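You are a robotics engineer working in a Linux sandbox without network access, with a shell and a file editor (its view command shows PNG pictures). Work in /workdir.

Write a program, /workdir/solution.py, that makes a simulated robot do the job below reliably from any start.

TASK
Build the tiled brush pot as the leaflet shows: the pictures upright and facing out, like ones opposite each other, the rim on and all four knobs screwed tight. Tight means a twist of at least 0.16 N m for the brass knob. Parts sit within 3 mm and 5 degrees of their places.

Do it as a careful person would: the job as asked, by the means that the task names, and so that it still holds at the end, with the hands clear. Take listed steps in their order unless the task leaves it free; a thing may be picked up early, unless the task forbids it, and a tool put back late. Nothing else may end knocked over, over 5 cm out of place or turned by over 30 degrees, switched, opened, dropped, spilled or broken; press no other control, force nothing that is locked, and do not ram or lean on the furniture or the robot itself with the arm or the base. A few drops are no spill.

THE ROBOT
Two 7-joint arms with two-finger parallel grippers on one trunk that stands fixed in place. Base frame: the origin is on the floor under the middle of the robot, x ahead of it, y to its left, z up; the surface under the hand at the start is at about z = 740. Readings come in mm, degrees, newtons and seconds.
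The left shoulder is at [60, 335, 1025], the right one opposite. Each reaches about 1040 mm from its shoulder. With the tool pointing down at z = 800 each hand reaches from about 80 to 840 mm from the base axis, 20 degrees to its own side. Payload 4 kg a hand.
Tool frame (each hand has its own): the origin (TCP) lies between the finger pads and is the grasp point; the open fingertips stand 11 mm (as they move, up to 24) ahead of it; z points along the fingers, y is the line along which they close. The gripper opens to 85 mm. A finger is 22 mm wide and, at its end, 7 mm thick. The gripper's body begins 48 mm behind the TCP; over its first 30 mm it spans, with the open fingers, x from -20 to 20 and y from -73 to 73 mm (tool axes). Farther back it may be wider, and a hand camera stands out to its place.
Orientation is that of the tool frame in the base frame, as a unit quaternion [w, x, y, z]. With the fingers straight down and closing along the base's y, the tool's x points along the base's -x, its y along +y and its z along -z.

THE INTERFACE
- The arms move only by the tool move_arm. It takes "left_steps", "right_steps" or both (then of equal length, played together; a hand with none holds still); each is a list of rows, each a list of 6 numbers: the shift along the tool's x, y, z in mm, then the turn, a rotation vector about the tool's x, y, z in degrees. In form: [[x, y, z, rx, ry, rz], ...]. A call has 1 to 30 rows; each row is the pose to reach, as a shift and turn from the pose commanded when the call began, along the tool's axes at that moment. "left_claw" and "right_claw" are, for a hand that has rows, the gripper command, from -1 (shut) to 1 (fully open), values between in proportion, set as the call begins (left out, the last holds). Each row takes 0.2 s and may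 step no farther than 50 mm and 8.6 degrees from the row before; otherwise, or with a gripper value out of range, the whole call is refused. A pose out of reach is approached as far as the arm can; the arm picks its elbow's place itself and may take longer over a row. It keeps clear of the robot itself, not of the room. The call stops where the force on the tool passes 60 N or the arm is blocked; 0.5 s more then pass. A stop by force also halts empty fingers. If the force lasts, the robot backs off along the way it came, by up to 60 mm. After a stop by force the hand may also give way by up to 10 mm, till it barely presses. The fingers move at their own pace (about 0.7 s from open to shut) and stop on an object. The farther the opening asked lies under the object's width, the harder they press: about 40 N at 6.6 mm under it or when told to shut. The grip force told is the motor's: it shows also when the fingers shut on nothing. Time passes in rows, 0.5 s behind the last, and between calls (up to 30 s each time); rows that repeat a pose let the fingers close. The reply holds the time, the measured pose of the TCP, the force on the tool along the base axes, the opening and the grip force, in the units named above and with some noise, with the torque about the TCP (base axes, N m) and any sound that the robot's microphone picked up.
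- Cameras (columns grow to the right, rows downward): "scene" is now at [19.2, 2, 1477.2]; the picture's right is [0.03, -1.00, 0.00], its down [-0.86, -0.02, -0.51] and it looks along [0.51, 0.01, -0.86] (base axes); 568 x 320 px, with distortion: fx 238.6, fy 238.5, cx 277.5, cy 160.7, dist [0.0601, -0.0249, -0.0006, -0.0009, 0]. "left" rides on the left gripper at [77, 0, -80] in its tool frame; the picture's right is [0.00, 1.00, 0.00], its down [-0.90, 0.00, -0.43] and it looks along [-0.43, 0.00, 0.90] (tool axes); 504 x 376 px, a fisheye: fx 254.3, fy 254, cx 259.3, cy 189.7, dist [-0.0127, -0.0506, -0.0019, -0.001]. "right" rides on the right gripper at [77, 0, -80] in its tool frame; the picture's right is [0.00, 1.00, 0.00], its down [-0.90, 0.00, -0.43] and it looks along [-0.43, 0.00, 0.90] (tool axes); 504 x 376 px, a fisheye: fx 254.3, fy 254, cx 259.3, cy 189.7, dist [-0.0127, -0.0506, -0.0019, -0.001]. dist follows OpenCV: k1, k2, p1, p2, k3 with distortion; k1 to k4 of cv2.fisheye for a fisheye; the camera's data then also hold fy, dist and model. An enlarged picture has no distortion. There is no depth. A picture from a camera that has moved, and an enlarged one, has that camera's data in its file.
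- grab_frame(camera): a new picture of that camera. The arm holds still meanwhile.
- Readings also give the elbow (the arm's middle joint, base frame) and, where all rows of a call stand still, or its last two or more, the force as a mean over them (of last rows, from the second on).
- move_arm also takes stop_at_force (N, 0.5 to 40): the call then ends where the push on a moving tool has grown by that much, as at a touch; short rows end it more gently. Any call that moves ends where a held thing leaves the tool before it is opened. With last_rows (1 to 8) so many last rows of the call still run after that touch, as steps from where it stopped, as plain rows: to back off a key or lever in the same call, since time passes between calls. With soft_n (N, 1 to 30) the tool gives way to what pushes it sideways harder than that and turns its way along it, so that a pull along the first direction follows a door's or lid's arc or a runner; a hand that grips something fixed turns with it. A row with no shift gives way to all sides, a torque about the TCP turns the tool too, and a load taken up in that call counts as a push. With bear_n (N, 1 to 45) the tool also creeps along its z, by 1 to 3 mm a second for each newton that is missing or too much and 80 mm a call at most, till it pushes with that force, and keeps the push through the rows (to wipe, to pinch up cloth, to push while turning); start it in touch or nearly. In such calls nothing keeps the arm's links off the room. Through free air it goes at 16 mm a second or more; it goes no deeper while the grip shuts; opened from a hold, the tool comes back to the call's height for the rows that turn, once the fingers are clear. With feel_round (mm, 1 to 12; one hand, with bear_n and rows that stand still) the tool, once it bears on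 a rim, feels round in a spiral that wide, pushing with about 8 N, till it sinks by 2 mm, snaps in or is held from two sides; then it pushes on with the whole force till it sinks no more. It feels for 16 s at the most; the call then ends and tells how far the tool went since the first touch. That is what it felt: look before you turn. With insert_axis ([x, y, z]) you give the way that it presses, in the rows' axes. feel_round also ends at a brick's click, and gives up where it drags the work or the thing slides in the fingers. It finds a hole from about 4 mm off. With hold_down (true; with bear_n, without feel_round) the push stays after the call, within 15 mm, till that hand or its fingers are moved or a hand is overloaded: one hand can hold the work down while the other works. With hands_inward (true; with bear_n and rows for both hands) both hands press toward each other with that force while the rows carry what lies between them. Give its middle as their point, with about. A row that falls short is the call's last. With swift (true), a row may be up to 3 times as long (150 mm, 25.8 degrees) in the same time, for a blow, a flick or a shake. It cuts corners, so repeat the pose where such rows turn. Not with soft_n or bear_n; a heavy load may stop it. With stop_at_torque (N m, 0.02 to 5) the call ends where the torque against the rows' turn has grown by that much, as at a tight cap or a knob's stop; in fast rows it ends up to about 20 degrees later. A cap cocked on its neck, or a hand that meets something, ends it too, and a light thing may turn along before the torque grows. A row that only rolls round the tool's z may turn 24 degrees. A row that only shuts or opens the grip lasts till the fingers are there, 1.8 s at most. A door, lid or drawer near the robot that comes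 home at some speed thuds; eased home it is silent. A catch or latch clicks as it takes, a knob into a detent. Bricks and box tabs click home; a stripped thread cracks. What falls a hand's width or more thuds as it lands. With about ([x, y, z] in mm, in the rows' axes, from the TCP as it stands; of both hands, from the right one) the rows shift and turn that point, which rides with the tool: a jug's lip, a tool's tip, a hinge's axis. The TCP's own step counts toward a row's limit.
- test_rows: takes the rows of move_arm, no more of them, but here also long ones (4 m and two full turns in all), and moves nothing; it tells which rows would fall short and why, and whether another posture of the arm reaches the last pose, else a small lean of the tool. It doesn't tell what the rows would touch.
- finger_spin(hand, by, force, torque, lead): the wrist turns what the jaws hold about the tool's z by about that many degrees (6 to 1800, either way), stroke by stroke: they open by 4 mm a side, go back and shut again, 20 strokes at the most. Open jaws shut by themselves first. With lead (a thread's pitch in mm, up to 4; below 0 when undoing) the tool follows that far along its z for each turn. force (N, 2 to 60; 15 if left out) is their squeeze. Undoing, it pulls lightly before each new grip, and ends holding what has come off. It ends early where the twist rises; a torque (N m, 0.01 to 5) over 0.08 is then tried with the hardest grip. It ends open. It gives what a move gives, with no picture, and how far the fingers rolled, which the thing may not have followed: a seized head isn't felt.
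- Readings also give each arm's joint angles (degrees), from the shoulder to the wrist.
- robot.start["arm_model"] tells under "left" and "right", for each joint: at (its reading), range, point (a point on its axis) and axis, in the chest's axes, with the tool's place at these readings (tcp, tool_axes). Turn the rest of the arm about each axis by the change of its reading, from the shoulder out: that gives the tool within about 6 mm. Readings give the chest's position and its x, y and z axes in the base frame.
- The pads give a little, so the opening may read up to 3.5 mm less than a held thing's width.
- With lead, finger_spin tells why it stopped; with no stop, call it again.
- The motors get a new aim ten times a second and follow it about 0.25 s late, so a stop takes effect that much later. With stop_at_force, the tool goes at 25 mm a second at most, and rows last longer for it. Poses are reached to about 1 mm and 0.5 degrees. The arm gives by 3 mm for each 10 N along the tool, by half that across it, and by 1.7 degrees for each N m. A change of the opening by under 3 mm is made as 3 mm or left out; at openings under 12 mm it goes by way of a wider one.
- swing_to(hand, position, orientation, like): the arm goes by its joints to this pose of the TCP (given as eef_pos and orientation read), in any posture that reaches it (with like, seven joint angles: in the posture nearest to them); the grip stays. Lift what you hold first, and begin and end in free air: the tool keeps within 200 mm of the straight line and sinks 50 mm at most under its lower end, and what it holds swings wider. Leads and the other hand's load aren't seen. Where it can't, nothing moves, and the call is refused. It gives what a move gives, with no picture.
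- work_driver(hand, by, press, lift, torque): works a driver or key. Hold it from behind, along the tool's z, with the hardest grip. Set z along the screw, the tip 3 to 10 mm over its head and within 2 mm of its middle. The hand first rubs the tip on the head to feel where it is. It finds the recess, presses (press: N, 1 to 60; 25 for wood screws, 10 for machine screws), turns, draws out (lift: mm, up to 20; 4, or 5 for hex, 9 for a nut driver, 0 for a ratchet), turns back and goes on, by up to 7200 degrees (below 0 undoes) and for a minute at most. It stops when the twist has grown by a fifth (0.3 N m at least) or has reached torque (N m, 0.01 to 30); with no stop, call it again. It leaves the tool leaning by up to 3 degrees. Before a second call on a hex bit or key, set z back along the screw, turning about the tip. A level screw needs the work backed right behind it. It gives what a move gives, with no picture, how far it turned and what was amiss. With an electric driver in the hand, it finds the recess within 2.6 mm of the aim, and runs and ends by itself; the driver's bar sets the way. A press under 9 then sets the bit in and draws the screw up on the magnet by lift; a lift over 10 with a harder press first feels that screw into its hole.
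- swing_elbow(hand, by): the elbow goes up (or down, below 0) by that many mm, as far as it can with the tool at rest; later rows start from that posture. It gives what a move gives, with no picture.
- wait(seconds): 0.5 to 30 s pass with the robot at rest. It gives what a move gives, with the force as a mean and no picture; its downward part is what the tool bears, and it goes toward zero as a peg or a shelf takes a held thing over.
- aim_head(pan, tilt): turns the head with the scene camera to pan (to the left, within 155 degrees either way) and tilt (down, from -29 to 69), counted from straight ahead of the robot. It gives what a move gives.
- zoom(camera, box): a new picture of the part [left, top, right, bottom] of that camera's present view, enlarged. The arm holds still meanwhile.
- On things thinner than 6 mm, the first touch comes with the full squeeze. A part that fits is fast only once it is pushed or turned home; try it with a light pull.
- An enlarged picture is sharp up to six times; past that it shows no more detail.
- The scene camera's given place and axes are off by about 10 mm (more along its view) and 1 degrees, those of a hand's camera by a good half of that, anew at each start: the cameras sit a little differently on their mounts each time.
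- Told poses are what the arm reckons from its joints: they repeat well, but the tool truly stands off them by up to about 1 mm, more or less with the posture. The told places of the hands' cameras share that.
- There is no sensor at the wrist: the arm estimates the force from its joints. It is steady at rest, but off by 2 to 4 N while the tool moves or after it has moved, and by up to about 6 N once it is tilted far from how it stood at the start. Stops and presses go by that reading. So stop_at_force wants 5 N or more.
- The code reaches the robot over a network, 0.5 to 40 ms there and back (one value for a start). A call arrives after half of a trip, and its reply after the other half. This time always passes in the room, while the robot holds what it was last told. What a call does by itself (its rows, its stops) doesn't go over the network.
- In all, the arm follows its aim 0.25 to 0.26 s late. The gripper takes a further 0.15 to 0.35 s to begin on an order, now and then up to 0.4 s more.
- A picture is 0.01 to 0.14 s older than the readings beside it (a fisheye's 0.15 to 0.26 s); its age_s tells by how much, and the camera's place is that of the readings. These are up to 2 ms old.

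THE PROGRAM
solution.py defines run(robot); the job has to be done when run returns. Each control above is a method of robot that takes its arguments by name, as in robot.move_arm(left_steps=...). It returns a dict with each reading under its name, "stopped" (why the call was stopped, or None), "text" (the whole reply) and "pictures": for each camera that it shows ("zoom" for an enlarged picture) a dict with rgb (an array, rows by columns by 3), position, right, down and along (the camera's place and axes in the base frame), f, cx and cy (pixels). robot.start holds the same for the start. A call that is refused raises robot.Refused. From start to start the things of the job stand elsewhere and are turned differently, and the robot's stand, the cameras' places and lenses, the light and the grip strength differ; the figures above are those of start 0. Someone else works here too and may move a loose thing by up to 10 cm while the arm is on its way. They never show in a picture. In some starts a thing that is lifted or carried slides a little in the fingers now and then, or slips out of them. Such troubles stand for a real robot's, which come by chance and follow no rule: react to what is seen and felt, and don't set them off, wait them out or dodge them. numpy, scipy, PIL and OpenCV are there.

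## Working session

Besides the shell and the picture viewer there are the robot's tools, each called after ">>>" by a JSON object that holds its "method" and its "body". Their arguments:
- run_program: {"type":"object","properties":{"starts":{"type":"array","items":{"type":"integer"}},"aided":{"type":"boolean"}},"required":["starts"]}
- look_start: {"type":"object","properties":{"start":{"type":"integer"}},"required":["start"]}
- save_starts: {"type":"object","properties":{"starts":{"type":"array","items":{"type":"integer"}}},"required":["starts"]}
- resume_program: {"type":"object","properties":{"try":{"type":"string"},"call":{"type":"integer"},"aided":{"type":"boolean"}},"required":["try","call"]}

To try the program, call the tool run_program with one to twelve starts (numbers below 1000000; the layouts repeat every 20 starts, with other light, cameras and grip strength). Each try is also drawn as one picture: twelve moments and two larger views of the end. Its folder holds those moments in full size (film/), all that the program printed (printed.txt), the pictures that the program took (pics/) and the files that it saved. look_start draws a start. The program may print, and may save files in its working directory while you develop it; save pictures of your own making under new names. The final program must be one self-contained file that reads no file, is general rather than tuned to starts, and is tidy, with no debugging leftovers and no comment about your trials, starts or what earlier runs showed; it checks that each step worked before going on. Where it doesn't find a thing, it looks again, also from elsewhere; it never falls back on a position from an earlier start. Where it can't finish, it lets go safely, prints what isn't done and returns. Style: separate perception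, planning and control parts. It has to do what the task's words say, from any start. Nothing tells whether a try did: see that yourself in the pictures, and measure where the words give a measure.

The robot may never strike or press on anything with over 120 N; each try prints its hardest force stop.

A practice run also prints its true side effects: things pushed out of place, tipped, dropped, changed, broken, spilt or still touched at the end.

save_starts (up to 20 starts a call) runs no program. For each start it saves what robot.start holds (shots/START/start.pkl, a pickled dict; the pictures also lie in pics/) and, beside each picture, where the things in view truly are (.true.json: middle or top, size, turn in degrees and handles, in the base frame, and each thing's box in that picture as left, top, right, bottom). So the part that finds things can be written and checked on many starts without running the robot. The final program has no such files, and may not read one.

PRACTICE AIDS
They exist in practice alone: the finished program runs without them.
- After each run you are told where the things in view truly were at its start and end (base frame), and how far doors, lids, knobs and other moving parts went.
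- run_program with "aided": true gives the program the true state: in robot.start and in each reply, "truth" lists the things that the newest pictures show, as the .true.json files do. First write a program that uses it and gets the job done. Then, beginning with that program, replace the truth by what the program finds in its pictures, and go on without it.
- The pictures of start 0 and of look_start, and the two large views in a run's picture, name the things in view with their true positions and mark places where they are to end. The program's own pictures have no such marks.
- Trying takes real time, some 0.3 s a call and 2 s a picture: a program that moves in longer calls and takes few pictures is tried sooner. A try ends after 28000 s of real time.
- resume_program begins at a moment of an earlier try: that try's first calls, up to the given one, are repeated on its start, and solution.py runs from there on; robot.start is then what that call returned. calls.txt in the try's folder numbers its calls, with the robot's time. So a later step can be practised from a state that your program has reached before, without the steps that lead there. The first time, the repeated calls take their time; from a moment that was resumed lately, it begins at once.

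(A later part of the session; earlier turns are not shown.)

```bash
cd /workdir && cat src/geometry.py src/parts.py
```

```text
import contextlib
import functools
import heapq
import itertools
from dataclasses import dataclass, replace

import cv2
import numpy as np
from scipy import ndimage
from scipy.optimize import least_squares
from scipy.spatial.transform import Rotation

# ======================================================================================
# Geometry: poses are 4 x 4 matrices in the base frame, in millimetres and degrees
# ======================================================================================

TABLE_Z = 740.0
UP = np.array([0.0, 0.0, 1.0])
POINT_DOWN = np.diag([-1.0, 1.0, -1.0])


def pose(position=(0.0, 0.0, 0.0), rotation=None):
    result = np.eye(4)
    result[:3, 3] = position
    if rotation is not None:
        result[:3, :3] = rotation
    return result


def turn(vector):
    return cv2.Rodrigues(np.radians(np.asarray(vector, float)))[0]


def turn_vector(rotation):
    return Rotation.from_matrix(rotation[:3, :3]).as_rotvec(degrees=True)


def upright(x, y, z, yaw=0.0):
    return pose((x, y, z), turn([0, 0, yaw]))


def tool_pose(position, yaw, lean=0.0):
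    """A tool that points down; a positive lean swings its tip towards its camera's side."""
    return pose(position, turn([0, 0, yaw]) @ POINT_DOWN @ turn([0, lean, 0]))


def inverse(T):
    return np.linalg.inv(T)


def transform(T, points):
    return np.asarray(points, float) @ T[:3, :3].T + T[:3, 3]


def shifted(T, offset):
    return pose(T[:3, 3] + offset, T[:3, :3])


def raised(T, height):
    return shifted(T, UP * height)


def backed(T, distance):
    return T @ pose((0, 0, -distance))


def at_height(T, z):
    return raised(T, z - T[2, 3])


def wrap(angle, period=360.0):
    return (angle + period / 2) % period - period / 2


def bearing(vector):
    return float(np.degrees(np.arctan2(vector[1], vector[0])))


def yaw_of(rotation):
    """The part of a rotation that is about the vertical."""
    return bearing((rotation[0, 0] + rotation[1, 1], rotation[1, 0] - rotation[0, 1]))


def tool_yaw(T):
    return yaw_of(T[:3, :3] @ POINT_DOWN)


def tilt_of(T):
    return float(np.degrees(np.arccos(np.clip(T[2, 2], -1, 1))))


def tool_tilt(T):
    return 180 - tilt_of(T)


def difference(a, b):
    """The distance and the angle between two poses."""
    off = inverse(a) @ b
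    return float(np.linalg.norm(off[:3, 3])), float(np.linalg.norm(turn_vector(off)))


def flat_distance(a, b):
    return float(np.linalg.norm(a[:2, 3] - b[:2, 3]))


def unit(vectors):
    return vectors / (np.linalg.norm(vectors, axis=-1, keepdims=True) + 1e-12)


# ======================================================================================
# Parts: what the kit, its holders and the gripper look like
# ======================================================================================

PITCH = 45.0  # from the middle of the pot to a rod, along either axis
CORNERS = [(-PITCH, -PITCH), (PITCH, -PITCH), (PITCH, PITCH), (-PITCH, PITCH)]
PLATE_TOP = 16.4
SOCKET_FLOOR = 12.0
ROD_TIP = 139.0
POST_HEIGHT = 105.0
TILE_HEIGHT = 99.0
RIM_HEIGHT = 12.0
RIM_SEAT = SOCKET_FLOOR + POST_HEIGHT
KNOB_SINK = 4.0  # how far a knob drops over a rod before its thread takes
HOLDER_TOP = 12.0
HOLDER_PLACES = (-93.0, -31.0, 31.0, 93.0)


@dataclass
class Shape:
    """Points along a body's edges, to match with pictures, and boxes that fill the body."""
    points: np.ndarray
    tangents: np.ndarray
    faces: np.ndarray  # the normals on both sides of each point
    sharp: np.ndarray  # sharp edges show even where they are not on the outline
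    boxes: np.ndarray  # lowest and highest corner of each box

    def skin(self):
        return skin(self.boxes)

    @classmethod
    def build(cls, edges, boxes, spacing, fewest=1):
        rows = []
        for start, end, one, other, sharp in edges:
            start, end = np.array(start, float), np.array(end, float)
            count = max(fewest, round(np.linalg.norm(end - start) / spacing))
            for share in (np.arange(count) + 0.5) / count:
                rows.append((start + share * (end - start), unit(end - start), (one, other), sharp))
        return cls(*(np.array(column) for column in zip(*rows)), np.array(boxes, float))


@dataclass(eq=False)
class Part:
    kind: str
    pose: np.ndarray
    shape: Shape = None
    picture: str = None

    def __post_init__(self):
        self.shape = self.shape or SHAPES[self.kind]

    def at(self, new_pose):
        return Part(self.kind, new_pose, self.shape, self.picture)

    @property
    def corners(self):
        return transform(self.pose, box_corners(self.shape.boxes).reshape(-1, 3))

    @property
    def skin(self):
        return transform(self.pose, self.shape.skin)

    @property
    def middle(self):
        return (self.corners.min(0) + self.corners.max(0)) / 2


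def box(half_x, half_y, bottom, top, x=0.0, y=0.0):
    return [(x - half_x, y - half_y, bottom), (x + half_x, y + half_y, top)]


def box_corners(boxes):
    return np.array([list(itertools.product(*zip(*one))) for one in boxes])


def skin(boxes):
    """Points spread over the faces of boxes, more closely on small ones."""
    points = []
    for low, high in boxes:
        spacing = np.clip(np.min(high - low) / 2, 6, 24)
        lines = [np.linspace(a, b, int(np.ceil((b - a) / spacing)) + 1) for a, b in zip(low, high)]
        grid = np.array(list(itertools.product(*lines)))
        points.append(grid[np.any((grid == low) | (grid == high), axis=1)])
    return np.concatenate(points)


def rectangle(half_x, half_y, x=0.0, y=0.0):
    return np.array([(-half_x, -half_y), (half_x, -half_y), (half_x, half_y), (-half_x, half_y)]) + (x, y)


def polygon(radius, sides, x=0.0, y=0.0):
    angles = (np.arange(sides) + 0.5) * 2 * np.pi / sides
    return radius * np.c_[np.cos(angles), np.sin(angles)] + (x, y)


def prism_edges(outline, bottom, top):
    """Edges of an upright prism; the outline runs anticlockwise, or clockwise round a hole."""
    following = np.roll(outline, -1, 0)
    sides = unit(following - outline)
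    outward = np.c_[sides[:, 1], -sides[:, 0], np.zeros(len(sides))]
    edges = []
    for i, (a, b) in enumerate(zip(outline, following)):
        edges.append(((*a, top), (*b, top), outward[i], UP, True))
        edges.append(((*a, bottom), (*b, bottom), outward[i], -UP, True))
        bend = np.cross(outward[i - 1], outward[i])[2]
        if bend > 0:
            edges.append(((*a, bottom), (*a, top), outward[i - 1], outward[i], bend > 0.7))
    return edges


def hole_edges(outline, top):
    return [edge for edge in prism_edges(outline[::-1], top - 1, top) if edge[0][2] == top]


def lathe_edges(profile, sides, x=0.0, y=0.0):
    """Edges of a round body, from the radii and heights of its side; only its top ring is sharp."""
    rings = [np.c_[polygon(radius, sides, x, y), np.full(sides, z)] for radius, z in profile]
    normals = [unit(np.cross(np.roll(low, -1, 0) - low, high - low)) for low, high in zip(rings, rings[1:])]
    normals.append(np.tile(UP, (sides, 1)))
    edges = []
    for level, (low, high) in enumerate(zip(rings, rings[1:])):
        for i in range(sides):
            edges.append((low[i], high[i], normals[level][i - 1], normals[level][i], False))
            edges.append((high[i - 1], high[i], normals[level][i - 1], normals[level + 1][i - 1],
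                          high is rings[-1] and profile[-1][0] > 1))
    return edges


def base_shape():
    edges = prism_edges(rectangle(64.4, 64.4), 0, PLATE_TOP)
    boxes = [box(64.4, 64.4, 0, PLATE_TOP)]
    for x, y in CORNERS:
        edges += hole_edges(rectangle(12.65, 12.65, x, y), PLATE_TOP)
        edges += lathe_edges([(2.85, ROD_TIP - depth) for depth in range(11, 0, -2)] + [(2, ROD_TIP)], 20, x, y)
        boxes.append(box(2.1, 2.1, PLATE_TOP, ROD_TIP, x, y))
    return Shape.build(edges, boxes, 4.0)


def post_shape():
    """The grooves are in the +x and +y faces and widen at the top."""
    side, floor = 11.9, 7.0

    def outline(lip):
        return np.array([(-side, -side), (side, -side), (side, -lip), (floor, -lip), (floor, lip), (side, lip),
                         (side, side), (lip, side), (lip, floor), (-lip, floor), (-lip, side), (-side, side)])

    edges = [edge for edge in prism_edges(outline(4.4), 0, POST_HEIGHT) if edge[0][2] == 0]
    edges += [edge for edge in prism_edges(outline(5.4), 0, POST_HEIGHT) if edge[0][2] > 0]
    edges += hole_edges(polygon(3.7, 12), POST_HEIGHT)
    boxes = [[(x0, y0, 0), (x1, y1, POST_HEIGHT)] for x0, y0, x1, y1 in
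             [(-side, -side, floor, floor), (-side, -side, side, -5), (-side, -side, -5, side), (5, 5, side, side)]]
    return Shape.build(edges, boxes, 4.0, fewest=3)


def notch_shape():
    """The outline of the +x groove in the top of a post."""
    outline = [(11, -5.4), (7, -5.4), (7, 5.4), (11, 5.4)]
    edges = [((*a, POST_HEIGHT), (*b, POST_HEIGHT), UP, UP, True) for a, b in zip(outline, outline[1:])]
    return Shape.build(edges, np.zeros((0, 2, 3)), 0.7)


def post_ends_shape():
    """The lips of the grooves at both ends of a post, which tell its top from its foot."""
    edges = []
    for side, (z, inward, lip) in itertools.product((-1, 1), ((0, 1, 4.4), (POST_HEIGHT, -1, 5.5))):
        wall = (0, -side, 0)
        edges.append(((11.9, side * lip, z), (11.9, side * (lip + 4.4) / 2, z + 2 * inward), (1, 0, 0), wall, True))
        edges.append(((7.6, side * lip, z), (11.9, side * lip, z), -inward * UP, wall, True))
    edges += [(*(np.take(vector, (1, 0, 2)) for vector in edge[:4]), True) for edge in edges]
    return Shape.build(edges, post_shape().boxes, 0.4)


def tile_shape():
    """The picture is on the -y face."""
    edges = prism_edges(rectangle(37.25, 3.45), 0.2, TILE_HEIGHT - 0.5)
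    return Shape.build(edges, [box(37.25, 3.45, 0, TILE_HEIGHT - 0.5)], 5.0, fewest=12)


def rim_shape():
    edges = prism_edges(rectangle(60, 60), 0, RIM_HEIGHT) + prism_edges(rectangle(35, 35)[::-1], 0, RIM_HEIGHT)
    for x, y in CORNERS:
        edges += hole_edges(polygon(3.8, 12, x, y), RIM_HEIGHT)
    boxes = [box(60, 12.5, 0, RIM_HEIGHT, y=side) for side in (-47.5, 47.5)]
    boxes += [box(12.5, 60, 0, RIM_HEIGHT, x=side) for side in (-47.5, 47.5)]
    return Shape.build(edges, boxes, 4.0)


def knob_shape():
    """A narrow foot, a twelve-sided collar and a dome."""
    dome = [(10.3, 13.3), (8.5, 16.4), (6.35, 17.9), (3.2, 19.0), (0.3, 19.4)]
    edges = prism_edges(polygon(11.0, 12), 4.15, 13.3) + lathe_edges(dome, 24)
    underside = prism_edges(polygon(7.0, 24), 0, 4.15) + prism_edges(polygon(3.3, 16)[::-1], 0, 1)
    edges += [edge for edge in underside if edge[0][2] == 0]
    boxes = [box(10, 4.3, 4.2, 13.3), box(4.3, 10, 4.2, 13.3), box(7.4, 7.4, 4.2, 14), box(5, 5, 0, 17), box(3, 3, 0, 18.5)]
    return Shape.build(edges, boxes, 1.2)


def bore_shape():
    """The mouth of the threaded hole in a knob's foot."""
    ring = np.c_[polygon(3.1, 16), np.zeros(16)]
    return Shape.build([(a, b, -UP, -UP, True) for a, b in zip(ring, np.roll(ring, 1, 0))], np.zeros((0, 2, 3)), 0.5)


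def plain_shape(half_x, half_y, height, spacing):
    return Shape.build(prism_edges(rectangle(half_x, half_y), 0, height), [box(half_x, half_y, 0, height)], spacing, 2)


def holder_shape(half_width, fixture):
    edges = prism_edges(rectangle(half_width, 125), 0, HOLDER_TOP)
    boxes = [box(half_width, 125, 0, HOLDER_TOP)] + [box(*fixture, y=y) for y in HOLDER_PLACES]
    return Shape.build(edges, boxes, 5.0)


def leaflet_shape():
    """A tent card that rises at 60 degrees from a foot line along y."""
    levels = np.arange(0, 280, 20)
    return block_shape([box(160 - z / 1.75, 212, z, z + 20, x=157) for z in levels])


def block_shape(boxes):
    """A body that only hides things or stands in the way."""
    return Shape(np.zeros((0, 3)), np.zeros((0, 3)), np.zeros((0, 2, 3)), np.zeros(0, bool), np.array(boxes, float))


SHAPES = {
    'base': base_shape(), 'post': post_shape(), 'tile': tile_shape(), 'rim': rim_shape(), 'knob': knob_shape(),
    'stand': holder_shape(35, (3, 3, HOLDER_TOP, 34)), 'rack': holder_shape(47.5, (30, 10, HOLDER_TOP, 38)),
    'leaflet': leaflet_shape(), 'notch': notch_shape(), 'post ends': post_ends_shape(), 'bore': bore_shape(),
}


def seats(kind, place):
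    """The poses, in the frame of the pot's base, in which a part fills one of the four places."""
    quarter = upright(0, 0, 0, 90 * place)
    if kind == 'post':
        return [quarter @ upright(-PITCH, -PITCH, SOCKET_FLOOR)]
    if kind == 'tile':
        return [quarter @ upright(0, -PITCH, PLATE_TOP)]
    if kind == 'rim':
        return [upright(0, 0, RIM_SEAT, yaw) for yaw in range(0, 360, 90)]
    return [quarter @ upright(-PITCH, -PITCH, ROD_TIP - KNOB_SINK, yaw) for yaw in range(0, 360, 30)]


def seat_of(part, base):
    """The place in the pot that a part fills and its seat there, or None."""
    for place in range(4):
        for seat in seats(part.kind, place):
            distance, angle = difference(base.pose @ seat, part.pose)
            if distance < 3.0 and (tilt_of(part.pose) < 10 if part.kind == 'knob' else angle < 5):
                return place, seat
    return None


def fingertip_reach(opening):
    """How far the fingertips stand ahead of the TCP; each finger swings on a link."""
    return float(np.sqrt(57.5 ** 2 - (opening / 2 - 5.7) ** 2) - 33.2)


@functools.lru_cache(maxsize=None)
def gripper_shape(opening):
    """Fingers, knuckles, body, cameras and wrist, in the tool frame."""
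    tip, half = fingertip_reach(opening), opening / 2
    boxes = [box(19, 72, -92, -48), box(39, 42, -150, -92), box(13, 17, -123, -84, x=-40),
             box(30, 18, -130, -76, x=70), box(22, 40, -168, -140, x=58), box(46, 46, -350, -150)]
    for side in (-1, 1):
        boxes.append(box(11, 3.75, tip - 38, tip, y=side * (half + 3.75)))
        boxes.append(box(13, 5, tip - 38, tip - 12, y=side * (half + 12)))
        boxes.append(box(19, 16, -48, tip - 38, y=side * (half + 17)))
    return block_shape(boxes)


class Solids:
    """The boxes of several parts, in the base frame."""

    def __init__(self, parts):
        rows = [(part.pose[:3, :3], transform(part.pose, one.mean(0)), (one[1] - one[0]) / 2)
                for part in parts for one in part.shape.boxes]
        self.axes = np.reshape([row[0] for row in rows], (-1, 3, 3))
        self.middles, self.halves = (np.reshape([row[k] for row in rows], (-1, 3)) for k in (1, 2))
        self.extents = np.einsum('nij,nj->ni', np.abs(self.axes), self.halves)

    def near(self, points, distance):
        low, high = points.min(0) - distance, points.max(0) + distance
        return np.all((self.middles - self.extents < high) & (self.middles + self.extents > low), axis=1)

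    def clearance(self, points, enough=35.0):
        """From the points to the nearest box; below zero inside one."""
        near = self.near(points, enough)
        if not near.any():
            return enough
        points = points[points[:, 2] < (self.middles + self.extents)[near, 2].max() + enough]
        outside = np.abs((points - self.middles[near, None]) @ self.axes[near]) - self.halves[near, None]
        distances = np.linalg.norm(np.maximum(outside, 0), axis=2) + np.minimum(outside.max(2), 0)
        return min(enough, float(distances.min()))

    def hide(self, points, eye, margin):
        """Whether a box, grown by the margin, lies between each point and the eye."""
        near = self.near(np.r_[points, [eye]], 1.0)
        start = (points - self.middles[near, None]) @ self.axes[near]
        ray = (eye - points) @ self.axes[near]
        ray[np.abs(ray) < 1e-9] = 1e-9
        halves = self.halves[near, None] + margin
        one, other = (-halves - start) / ray, (halves - start) / ray
        enter, leave = np.minimum(one, other).max(2), np.maximum(one, other).min(2)
        return ((enter < leave) & (leave > 0) & (leave < 1)).any(0)
```

```bash
cd /workdir && cat src/strays.py src/survey.py
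```

```text
# ======================================================================================
# Perception, 3: finding parts that have fallen, however they lie
# ======================================================================================

ANY_POSE = (3.0, 3.0, 3.0, 3.0, 3.0, 3.0)
NEARLY = (1.0, 1.0, 1.0, 1.0, 1.0, 1.0)
SIZES = {'post': (24.0, 24.0, POST_HEIGHT), 'tile': (74.5, 7.0, TILE_HEIGHT - 0.5), 'rim': (120.0, 120.0, RIM_HEIGHT)}
DIRECTIONS = 12


class Sketch:
    """The straight lines in a view, and how near each pixel is to one of each direction."""

    def __init__(self, view):
        self.view = view
        tones = np.log(cv2.GaussianBlur(view.image, (0, 0), 0.8) + 15)
        layers = (100 * tones.mean(2) - 280, 120 * (tones[..., 0] - tones[..., 2]) + 100)
        found = [cv2.createLineSegmentDetector().detect(np.clip(layer, 0, 255).astype(np.uint8))[0] for layer in layers]
        lines = np.concatenate([np.zeros((0, 2, 2))] + [np.reshape(some, (-1, 2, 2)) for some in found if some is not None])
        spans = lines[:, 1] - lines[:, 0]
        self.nearness = np.zeros((DIRECTIONS, *view.image.shape[:2]), np.float32)
        for direction in range(DIRECTIONS):
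            canvas = np.ones(view.image.shape[:2], np.uint8)
            alike = np.abs(wrap(self.direction(spans) - direction, DIRECTIONS)) < 1
            cv2.polylines(canvas, list(np.rint(lines[alike]).astype(np.int32)), False, 0)
            self.nearness[direction] = np.exp(-0.5 * (cv2.distanceTransform(canvas, cv2.DIST_L2, 3) / 2.5) ** 2)
        long = lines[np.linalg.norm(spans, axis=1) > 25]
        self.rays = np.dstack([(long - view.centre) / view.focal, np.ones((len(long), 2))]) @ view.camera[:3, :3].T

    @staticmethod
    def direction(spans):
        return np.arctan2(spans[..., 1], spans[..., 0]) * DIRECTIONS / np.pi

    def evidence(self, points, tangents):
        """For an edge through each point: above zero if a line is there, below if none is, zero outside the picture."""
        pixels, inside = self.view.project(points)
        directions = np.rint(self.direction(self.view.project(points + tangents)[0] - pixels)).astype(int) % DIRECTIONS
        columns, rows = np.moveaxis(np.rint(pixels * inside[..., None]).astype(int), -1, 0)
        return (self.nearness[directions, rows, columns] - 0.3) * inside

    def crossings(self, other):
        """Both ends of every line in space that a line here and a line in the other view could show."""
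        planes = np.cross(other.rays[:, 0], other.rays[:, 1])
        depths = (planes @ (other.view.eye - self.view.eye))[:, None] / (np.einsum('aek,bk->abe', self.rays, planes) + 1e-9)
        ends = self.view.eye + depths[..., None] * self.rays[:, None]
        sights = unit(ends.mean(2) - other.view.eye)
        spread = np.einsum('bk,bk->b', *unit(other.rays).swapaxes(0, 1))
        between = np.all(np.einsum('abk,bek->abe', sights, unit(other.rays)) > spread[:, None], axis=2)
        length = np.linalg.norm(ends[:, :, 1] - ends[:, :, 0], axis=2)
        heights = ends[..., 2] - TABLE_Z
        fits = between & (length > 30) & (length < 130) & np.all((heights > -4) & (heights < 230), axis=2)
        return np.nonzero(fits)[0], ends[fits]


def unexplained_edges(sketches, known):
    """Both ends of the straight edges in space that several views show and that belong to nothing known."""
    solids, edges = Solids(known), []
    for sketch in sketches:
        lines, ends = map(np.concatenate, zip(*(sketch.crossings(other) for other in sketches if other is not sketch)))
        spans = ends[:, 1:] - ends[:, :1]
        points = ends[:, :1] + np.linspace(0.1, 0.9, 6)[:, None] * spans
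        scores = sum(other.evidence(points, unit(spans)).mean(1) for other in sketches)
        for line in np.unique(lines):
            best = np.argmax(np.where(lines == line, scores, -np.inf))
            middle = ends[best].mean(0)
            if scores[best] > 1.2 and middle[2] > TABLE_Z + 1.5 and max(solids.clearance(point[None]) for point in points[best]) > 3:
                edges.append((scores[best], ends[best]))
    distinct = []
    for _, ends in sorted(edges, key=lambda edge: -edge[0]):
        if all(min(np.abs(ends - other).max(), np.abs(ends[::-1] - other).max()) > 5 for other in distinct):
            distinct.append(ends)
    return distinct[:150]


def boxes_on(edge, size):
    """Poses of a box that has a corner at an end of the edge and one of its own long edges along it."""
    poses = []
    for (start, end), axis in itertools.product((edge, edge[::-1]), {size.index(length) for length in size if length > 70}):
        along = unit(end - start)
        across = unit(np.cross(along, (0.31, 0.52, 0.8)))
        frame = np.roll(np.column_stack([along, across, np.cross(along, across)]), axis, axis=1)
        poses += [pose(start, turn(along * roll) @ frame) @ pose((size[0] / 2, size[1] / 2, 0)) for roll in range(0, 360, 8)]
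    return poses


def guess_boxes(kind, views, known):
    """Box-like parts that the views suggest, the likeliest first, each with a plain shape."""
    size = SIZES[kind]
    coarse, fine = (plain_shape(size[0] / 2, size[1] / 2, size[2], spacing) for spacing in (20.0, 4.0))
    sketches = [Sketch(view) for view in views]
    poses = np.reshape([boxes_on(edge, size) for edge in unexplained_edges(sketches, known)], (-1, 4, 4))
    points = np.einsum('nij,pj->npi', poses[:, :3, :3], coarse.points) + poses[:, None, :3, 3]
    lowest = points[..., 2].min(1)
    possible = (lowest > TABLE_Z - 5) & (lowest < TABLE_Z + ROD_TIP)
    poses, points = poses[possible], points[possible]
    tangents = np.einsum('nij,pj->npi', poses[:, :3, :3], coarse.tangents)
    scores = np.zeros(len(poses))
    for sketch in sketches:
        sight = np.einsum('nji,nj->ni', poses[:, :3, :3], sketch.view.eye - poses[:, :3, 3])[:, None] - coarse.points
        facing = (np.einsum('pfk,npk->npf', coarse.faces, sight) > 0).any(2)
        scores += (sketch.evidence(points, tangents) * facing).mean(1)
    solids, guesses = Solids(known), []
    for i in np.argsort(-scores)[:3000]:
        part = Part(kind, poses[i], fine)
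        distances = np.array([np.linalg.norm(part.middle - other.middle) for other in guesses])
        if np.all(distances > 8) and np.sum(distances < 60) < 3 and solids.clearance(points[i]) > -3.5:
            guesses.append(part)
        if len(guesses) == 14:
            break
    fits = sorted((fitted(part, views, ANY_POSE, known) for part in guesses), key=lambda fit: -fit[0])
    return [part for clearness, part in fits if clearness > 0.25]


def brass_in(view):
    """Which pixels look like brass, a purer yellow than any wood."""
    tones = np.log(cv2.GaussianBlur(view.image, (0, 0), 1.0) + 6)
    red, green, blue = np.moveaxis(tones, 2, 0)
    return ((2 * green - red - blue > 0.55) & (red - green > -0.03)).astype(np.uint8)


def guess_knobs(views, known):
    """Knobs, taken to stand upright, where several views show a spot of brass; the likeliest first."""
    masks, rays = [brass_in(view) for view in views], []
    for view, mask in zip(views, masks):
        _, _, sizes, middles = cv2.connectedComponentsWithStats(cv2.morphologyEx(mask, cv2.MORPH_OPEN, np.ones((3, 3))))
        sights = np.c_[(middles - view.centre) / view.focal, np.ones(len(middles))] @ view.camera[:3, :3].T
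        rays += [(view.eye, unit(sight)) for sight in sights[1:][sizes[1:, cv2.CC_STAT_AREA] > 20]]
    spots = []
    for (eye, sight), (other_eye, other_sight) in itertools.combinations(rays, 2):
        if sight @ other_sight < 0.985:
            (depth, _), (miss,), _, _ = np.linalg.lstsq(np.c_[sight, -other_sight], other_eye - eye, rcond=None)
            spot = eye + depth * sight
            if miss < 5 ** 2 and TABLE_Z + 3 < spot[2] < TABLE_Z + ROD_TIP + 20:
                spots.append(spot)
    inner, outer = (np.c_[polygon(radius, 12), np.zeros(12)] for radius in (6, 18))
    solids, knobs = Solids(known), []

    def evidence(spot):
        shown = [(view.sample(spot + np.array([inner, outer]), mask).mean(1), view.shows(spot + inner, known).mean())
                 for view, mask in zip(views, masks)]
        return sum((inside - outside - 0.25) * share for (inside, outside), share in shown)

    for score, spot in sorted(((evidence(spot), spot) for spot in spots if solids.clearance(spot[None]) > 4), key=lambda pair: -pair[0]):
        if score > 0.5 and all(np.linalg.norm(spot - knob.middle) > 16 for knob in knobs):
            knobs.append(Part('knob', pose(spot - UP * 9.5)))
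    return knobs


def guess_strays(kind, views, known):
    return guess_knobs(views, known) if kind == 'knob' else guess_boxes(kind, views, known)


def still_there(parts, views, known):
    """Those of the parts that the views suggest to be about where they were."""
    fits = [fitted(part, views, ANY_POSE, known) for part in parts]
    return [part for clearness, part in fits if clearness > 0.2]


def guess_seated(kind, places, base, views, known):
    """Parts that the views suggest in the pot's free places; a post may have come down on its rod turned any way."""
    yaws = (0, 30, 60) if kind == 'post' else (0,)
    fits = [best_fit([Part(kind, base.pose @ seats(kind, place)[0] @ upright(0, 0, 4 * bool(yaw), yaw)) for yaw in yaws],
                     views, ANY_POSE, known) for place in places]
    return [part for clearness, part in sorted(fits, key=lambda fit: -fit[0]) if clearness > 0.2]


def fitted(part, views, slack, others):
    """How clearly the views show the part near its pose, and the part as they show it."""
    seen = match([part], views, slack, others)
    return seen.support, part.at(seen.motion @ part.pose)


def best_fit(parts, views, slack, others):
    return max((fitted(part, views, slack, others) for part in parts), key=lambda fit: fit[0])


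def turned_about_middle(part, vector):
    middle = pose((0, 0, part.shape.boxes[:, 1, 2].max() / 2))
    return part.at(part.pose @ middle @ pose(rotation=turn(vector)) @ inverse(middle))


def recognise_post(guess, views, others):
    post = Part('post', guess.pose)
    clearness, post = best_fit([turned_about_middle(post, UP * yaw) for yaw in range(0, 360, 90)], views, NEARLY, others)
    ways = [post, turned_about_middle(post, 180 * unit(np.array([1.0, 1.0, 0.0])))]
    return clearness, max(ways, key=lambda way: support([Part('post', way.pose, SHAPES['post ends'])], views, others))


def yellow_stripe(tile, views, others):
    """How much yellower than its middle the top of the tile's -y face looks."""
    x, z = np.meshgrid(np.linspace(-33, 33, 23), (95.5, 84, 70, 55))
    points = transform(tile.pose, np.dstack([x, np.full(x.shape, -3.6), z]))
    stripes = [0.0]
    for view in views:
        shown = view.shows(points.reshape(-1, 3), others).reshape(x.shape)
        if unit(view.eye - tile.middle) @ tile.pose[:3, 1] < -0.12 and shown.mean(1).min() > 0.2:
            tones = np.log(view.sample(points) + 4)
            yellow = tones[..., :2].min(2) - tones[..., 2]
            stripes.append(np.median(yellow[0][shown[0]]) - np.median(yellow[1:][shown[1:]]))
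    return max(stripes)


def recognise_tile(guess, views, others):
    """A tile that hides its picture is taken to have it underneath, with its top towards the robot."""
    clearness, tile = fitted(Part('tile', guess.pose), views, NEARLY, others)
    ways = [turned_about_middle(tile, vector) for vector in np.r_[np.zeros((1, 3)), 180 * np.eye(3)]]
    tile = max(ways, key=lambda way: yellow_stripe(way, views, others))
    if yellow_stripe(tile, views, others) > 0.3:
        tile.picture = picture_on(tile, views, others)
        return clearness, tile
    return clearness, max(ways, key=lambda way: way.pose[2, 1] + way.pose[2, 2] - 0.2 * way.pose[0, 2])


def recognise_rim(guess, views, others):
    rim = Part('rim', guess.pose)
    return fitted(rim if rim.pose[2, 2] > 0 else turned_about_middle(rim, (180, 0, 0)), views, NEARLY, others)


def recognise_knob(guess, views, others):
    """Tries the knob's axis in every direction, then its flats; its bore tells its foot from its dome."""
    nearer = [knob for knob in guess_knobs(views, others) if np.linalg.norm(knob.middle - guess.middle) < 15]
    knob = Part('knob', pose(nearer[0].pose[:3, 3] if nearer else guess.middle - UP * 9.5))
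    ways = [turned_about_middle(knob, turn(UP * heading) @ (tilt, 0, 0))
            for tilt, count in ((0, 1), (35, 6), (65, 9), (90, 12), (125, 9), (155, 6), (180, 1))
            for heading in np.arange(count) * 360 / count]
    knob = best_fit(ways, views, (1.5, 1.5, 1.5, 12, 12, 8), others)[1]
    fits = [best_fit([turned_about_middle(way, UP * yaw) for yaw in (0, -10, 10)], views, (1, 1, 1, 4, 4, 4), others)
            for way in (knob, turned_about_middle(knob, (180, 0, 0)))]
    return max(fits, key=lambda fit: fit[0] + (support([Part('knob', fit[1].pose, SHAPES['bore'])], views, others) > 0.25))


def recognise(guess, views, others):
    """The part that close views show near a guess, with its pose and which way round it is; or None."""
    if guess.kind != 'knob':
        guess = fitted(guess, views, ANY_POSE, others)[1]
    clearness, part = {'post': recognise_post, 'tile': recognise_tile, 'rim': recognise_rim,
                       'knob': recognise_knob}[guess.kind](guess, views, others)
    return part if clearness > 0.25 else None


# ======================================================================================
# Perception, 2: finding things on the table
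# ======================================================================================

CELL = 2.0
MAP_X, MAP_Y = np.meshgrid(np.arange(200, 940, CELL), np.arange(-700, 700, CELL), indexing='ij')

# A footprint: its half sizes, those of its window, and the turn after which it looks the same
FOOTPRINTS = {
    'base': ((64, 64), None, 90), 'rim': ((60, 60), (35, 35), 90), 'knob': ((7, 7), None, 1),
    'stand': ((35, 125), None, 180), 'rack': ((47.5, 125), None, 180),
}


class TableMap:
    """The table from above. Only what several views agree on is kept, so tall things do not smear."""

    def __init__(self, views, others=()):
        cells = np.dstack([MAP_X, MAP_Y, np.full(MAP_X.shape, TABLE_Z + 8)])
        warmth, light = zip(*(self.layers(view, cells, others) for view in views))
        self.warmth = self.agreed(warmth)
        self.wood = np.clip((self.warmth - 0.15) / 0.2, 0, 1)
        self.paper = np.clip((self.agreed(light) - 0.1) / 0.2, 0, 1)

    @staticmethod
    def layers(view, cells, others):
        """How much redder and how much lighter than the bare table each cell looks."""
        coarse = cells[::5, ::5]
        shown = view.shows(coarse.reshape(-1, 3), others).reshape(coarse.shape[:2])
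        shown = ndimage.binary_erosion(shown, border_value=1).repeat(5, 0).repeat(5, 1)
        colour = np.log(view.sample(cells) + 4)
        warmth, light = colour[..., 0] - colour[..., 2], colour.mean(2)
        middle = shown & (MAP_X > 340) & (MAP_X < 700) & (np.abs(MAP_Y) < 480)
        if not middle.any():
            return np.full(shown.shape, np.inf), np.full(shown.shape, np.inf)
        warmth -= np.percentile(warmth[middle], 35)
        light -= np.median(light[middle & (np.abs(warmth) < 0.08)])
        return np.where(shown, warmth, np.inf), np.where(shown, light, np.inf)

    @staticmethod
    def agreed(layers):
        """The lower quartile over the views that show a cell."""
        rank = np.isfinite(layers).sum(0) // 4
        values = np.take_along_axis(np.sort(layers, axis=0), rank[None], axis=0)[0]
        return np.where(np.isfinite(values), values, 0).astype(np.float32)

    @staticmethod
    def best_place(layer, pattern, size, yaws):
        """Where a pattern, a function that says what is inside and outside it, fits the layer best."""
        steps = np.arange(-size, size + 1, CELL)
        x, y = np.meshgrid(steps, steps, indexing='ij')
        best = (-np.inf, None)
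        for yaw in yaws:
            cos, sin = np.cos(np.radians(yaw)), np.sin(np.radians(yaw))
            inside, outside = pattern(cos * x + sin * y, cos * y - sin * x)
            kernel = (inside / inside.sum() - outside / outside.sum()).astype(np.float32)
            scores = cv2.filter2D(layer, -1, kernel, borderType=cv2.BORDER_CONSTANT)
            cell = np.unravel_index(np.argmax(scores), scores.shape)
            if scores[cell] > best[0]:
                best = (scores[cell], upright(MAP_X[cell], MAP_Y[cell], TABLE_Z, yaw))
        return best

    def take(self, kind):
        """The best wood-coloured footprint of this kind, if there is one; it is then rubbed out."""
        (half_x, half_y), window, period = FOOTPRINTS[kind]
        gap = 9 if kind == 'knob' else 2

        def pattern(x, y):
            beyond = np.maximum(np.abs(x) - half_x, np.abs(y) - half_y)
            hollow = (np.abs(x) < window[0]) & (np.abs(y) < window[1]) if window else np.zeros(x.shape, bool)
            return (beyond < 0) & ~hollow, ((beyond > gap) & (beyond < gap + 10)) | hollow

        size = 2 * round(np.hypot(half_x + gap + 10, half_y + gap + 10) / 2)
        score, place = self.best_place(self.wood, pattern, size, np.arange(0, period, 3))
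        return self.rub_out(Part(kind, place), 5) if score > 0.55 else None

    def take_knobs(self, count):
        knobs = []
        for _ in range(count + 4):
            knob = self.take('knob')
            if knob is None or len(knobs) == count:
                break
            if self.warmth[np.hypot(MAP_X - knob.pose[0, 3], MAP_Y - knob.pose[1, 3]) < 8].mean() > 0.5:
                knobs.append(knob)
        return knobs

    def take_leaflet(self):
        """The tent card, by the long bright foot that it turns to the robot."""
        def pattern(x, y):
            span = np.abs(y) < 210
            beside = (np.abs(y) > 214) & (np.abs(y) < 240) & (x > 0) & (x < 30)
            return span & (x > 0) & (x < 30), (span & (x < -4) & (x > -24)) | beside

        score, place = self.best_place(np.maximum(self.paper, self.wood), pattern, 244, np.arange(-30, 31, 2))
        return self.rub_out(Part('leaflet', place), 8) if score > 0.5 else None

    def without(self, parts):
        for part in parts:
            self.rub_out(part, 5)
        return self

    def rub_out(self, part, margin):
        low, high = part.shape.boxes[:, 0].min(0) - margin, part.shape.boxes[:, 1].max(0) + margin
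        cells = transform(inverse(part.pose), np.dstack([MAP_X, MAP_Y, np.full(MAP_X.shape, TABLE_Z + 8)]))
        covered = np.all((cells > low) & (cells < high), axis=2)
        self.wood[covered] = self.paper[covered] = 0
        return part


def picture_on(tile, views, others):
    """Which picture the views show on the tile's -y face: a red fish, a blue flower or none."""
    x, z = np.meshgrid(np.linspace(-26, 26, 27), np.linspace(48, 84, 19))
    points = transform(tile.pose, np.dstack([x, np.full(x.shape, -3.6), z]))
    colours = []
    for view in views:
        if unit(view.eye - tile.middle) @ tile.pose[:3, 1] < -0.12:
            colours.append(view.sample(points).reshape(-1, 3)[view.shows(points.reshape(-1, 3), others)])
    if sum(map(len, colours)) < 200:
        return None
    colours = np.log(np.concatenate(colours) + 4)
    red, green, blue = (colours - np.median(colours - colours.mean(1, keepdims=True), axis=0)).T
    fish, flower = np.mean(red - green > 0.22), np.mean(blue - red > 0.22)
    if max(fish, flower) < 0.08:
        return None
    return 'fish' if fish > flower else 'flower'


def turned_to_grooves(post, views, others):
    """The post's pose, turned by quarters so that its grooves lie where the views show notches in its top."""
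    sides = [post.pose @ upright(0, 0, 0, yaw) for yaw in range(0, 360, 90)]
    notched = np.array([support([Part('post', side, SHAPES['notch'])], views, others) for side in sides])
    return sides[np.argmax(notched + np.roll(notched, -1))]


def locate(part, view, others, slacks=None):
    """The pose of an upright part near where it is expected, or None."""
    slacks = slacks or ((UNMOVED, ON_TABLE) if part.kind in ('rim', 'knob') else (IN_HOLDER,))
    slack = slacks[-1]
    seen = match_near_first([part], [view], slacks, others)
    part = part.at(seen.motion @ part.pose)
    turns = {'post': lambda: [turned_to_grooves(part, [view], others)],
             'knob': lambda: [part.pose @ upright(0, 0, 0, yaw) for yaw in (0, -10, 10)]}.get(part.kind, lambda: [part.pose])
    seen, start = max(((match([part.at(start)], [view], (1, 1, *slack[2:]), others), start) for start in turns()),
                      key=lambda pair: pair[0].support)
    return seen.motion @ start if seen.found else None


def identify(expected, view, others):
    """The post or tile that stands at a place in a holder, or None; a tile counts only if its picture shows."""
    found = locate(expected, view, others)
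    if found is None:
        return None
    if expected.kind == 'post':
        return expected.at(found)
    for tile in (expected.at(found), expected.at(found @ upright(0, 0, 0, 180))):
        tile.picture = picture_on(tile, [view], others)
        if tile.picture:
            return tile
    return None
```

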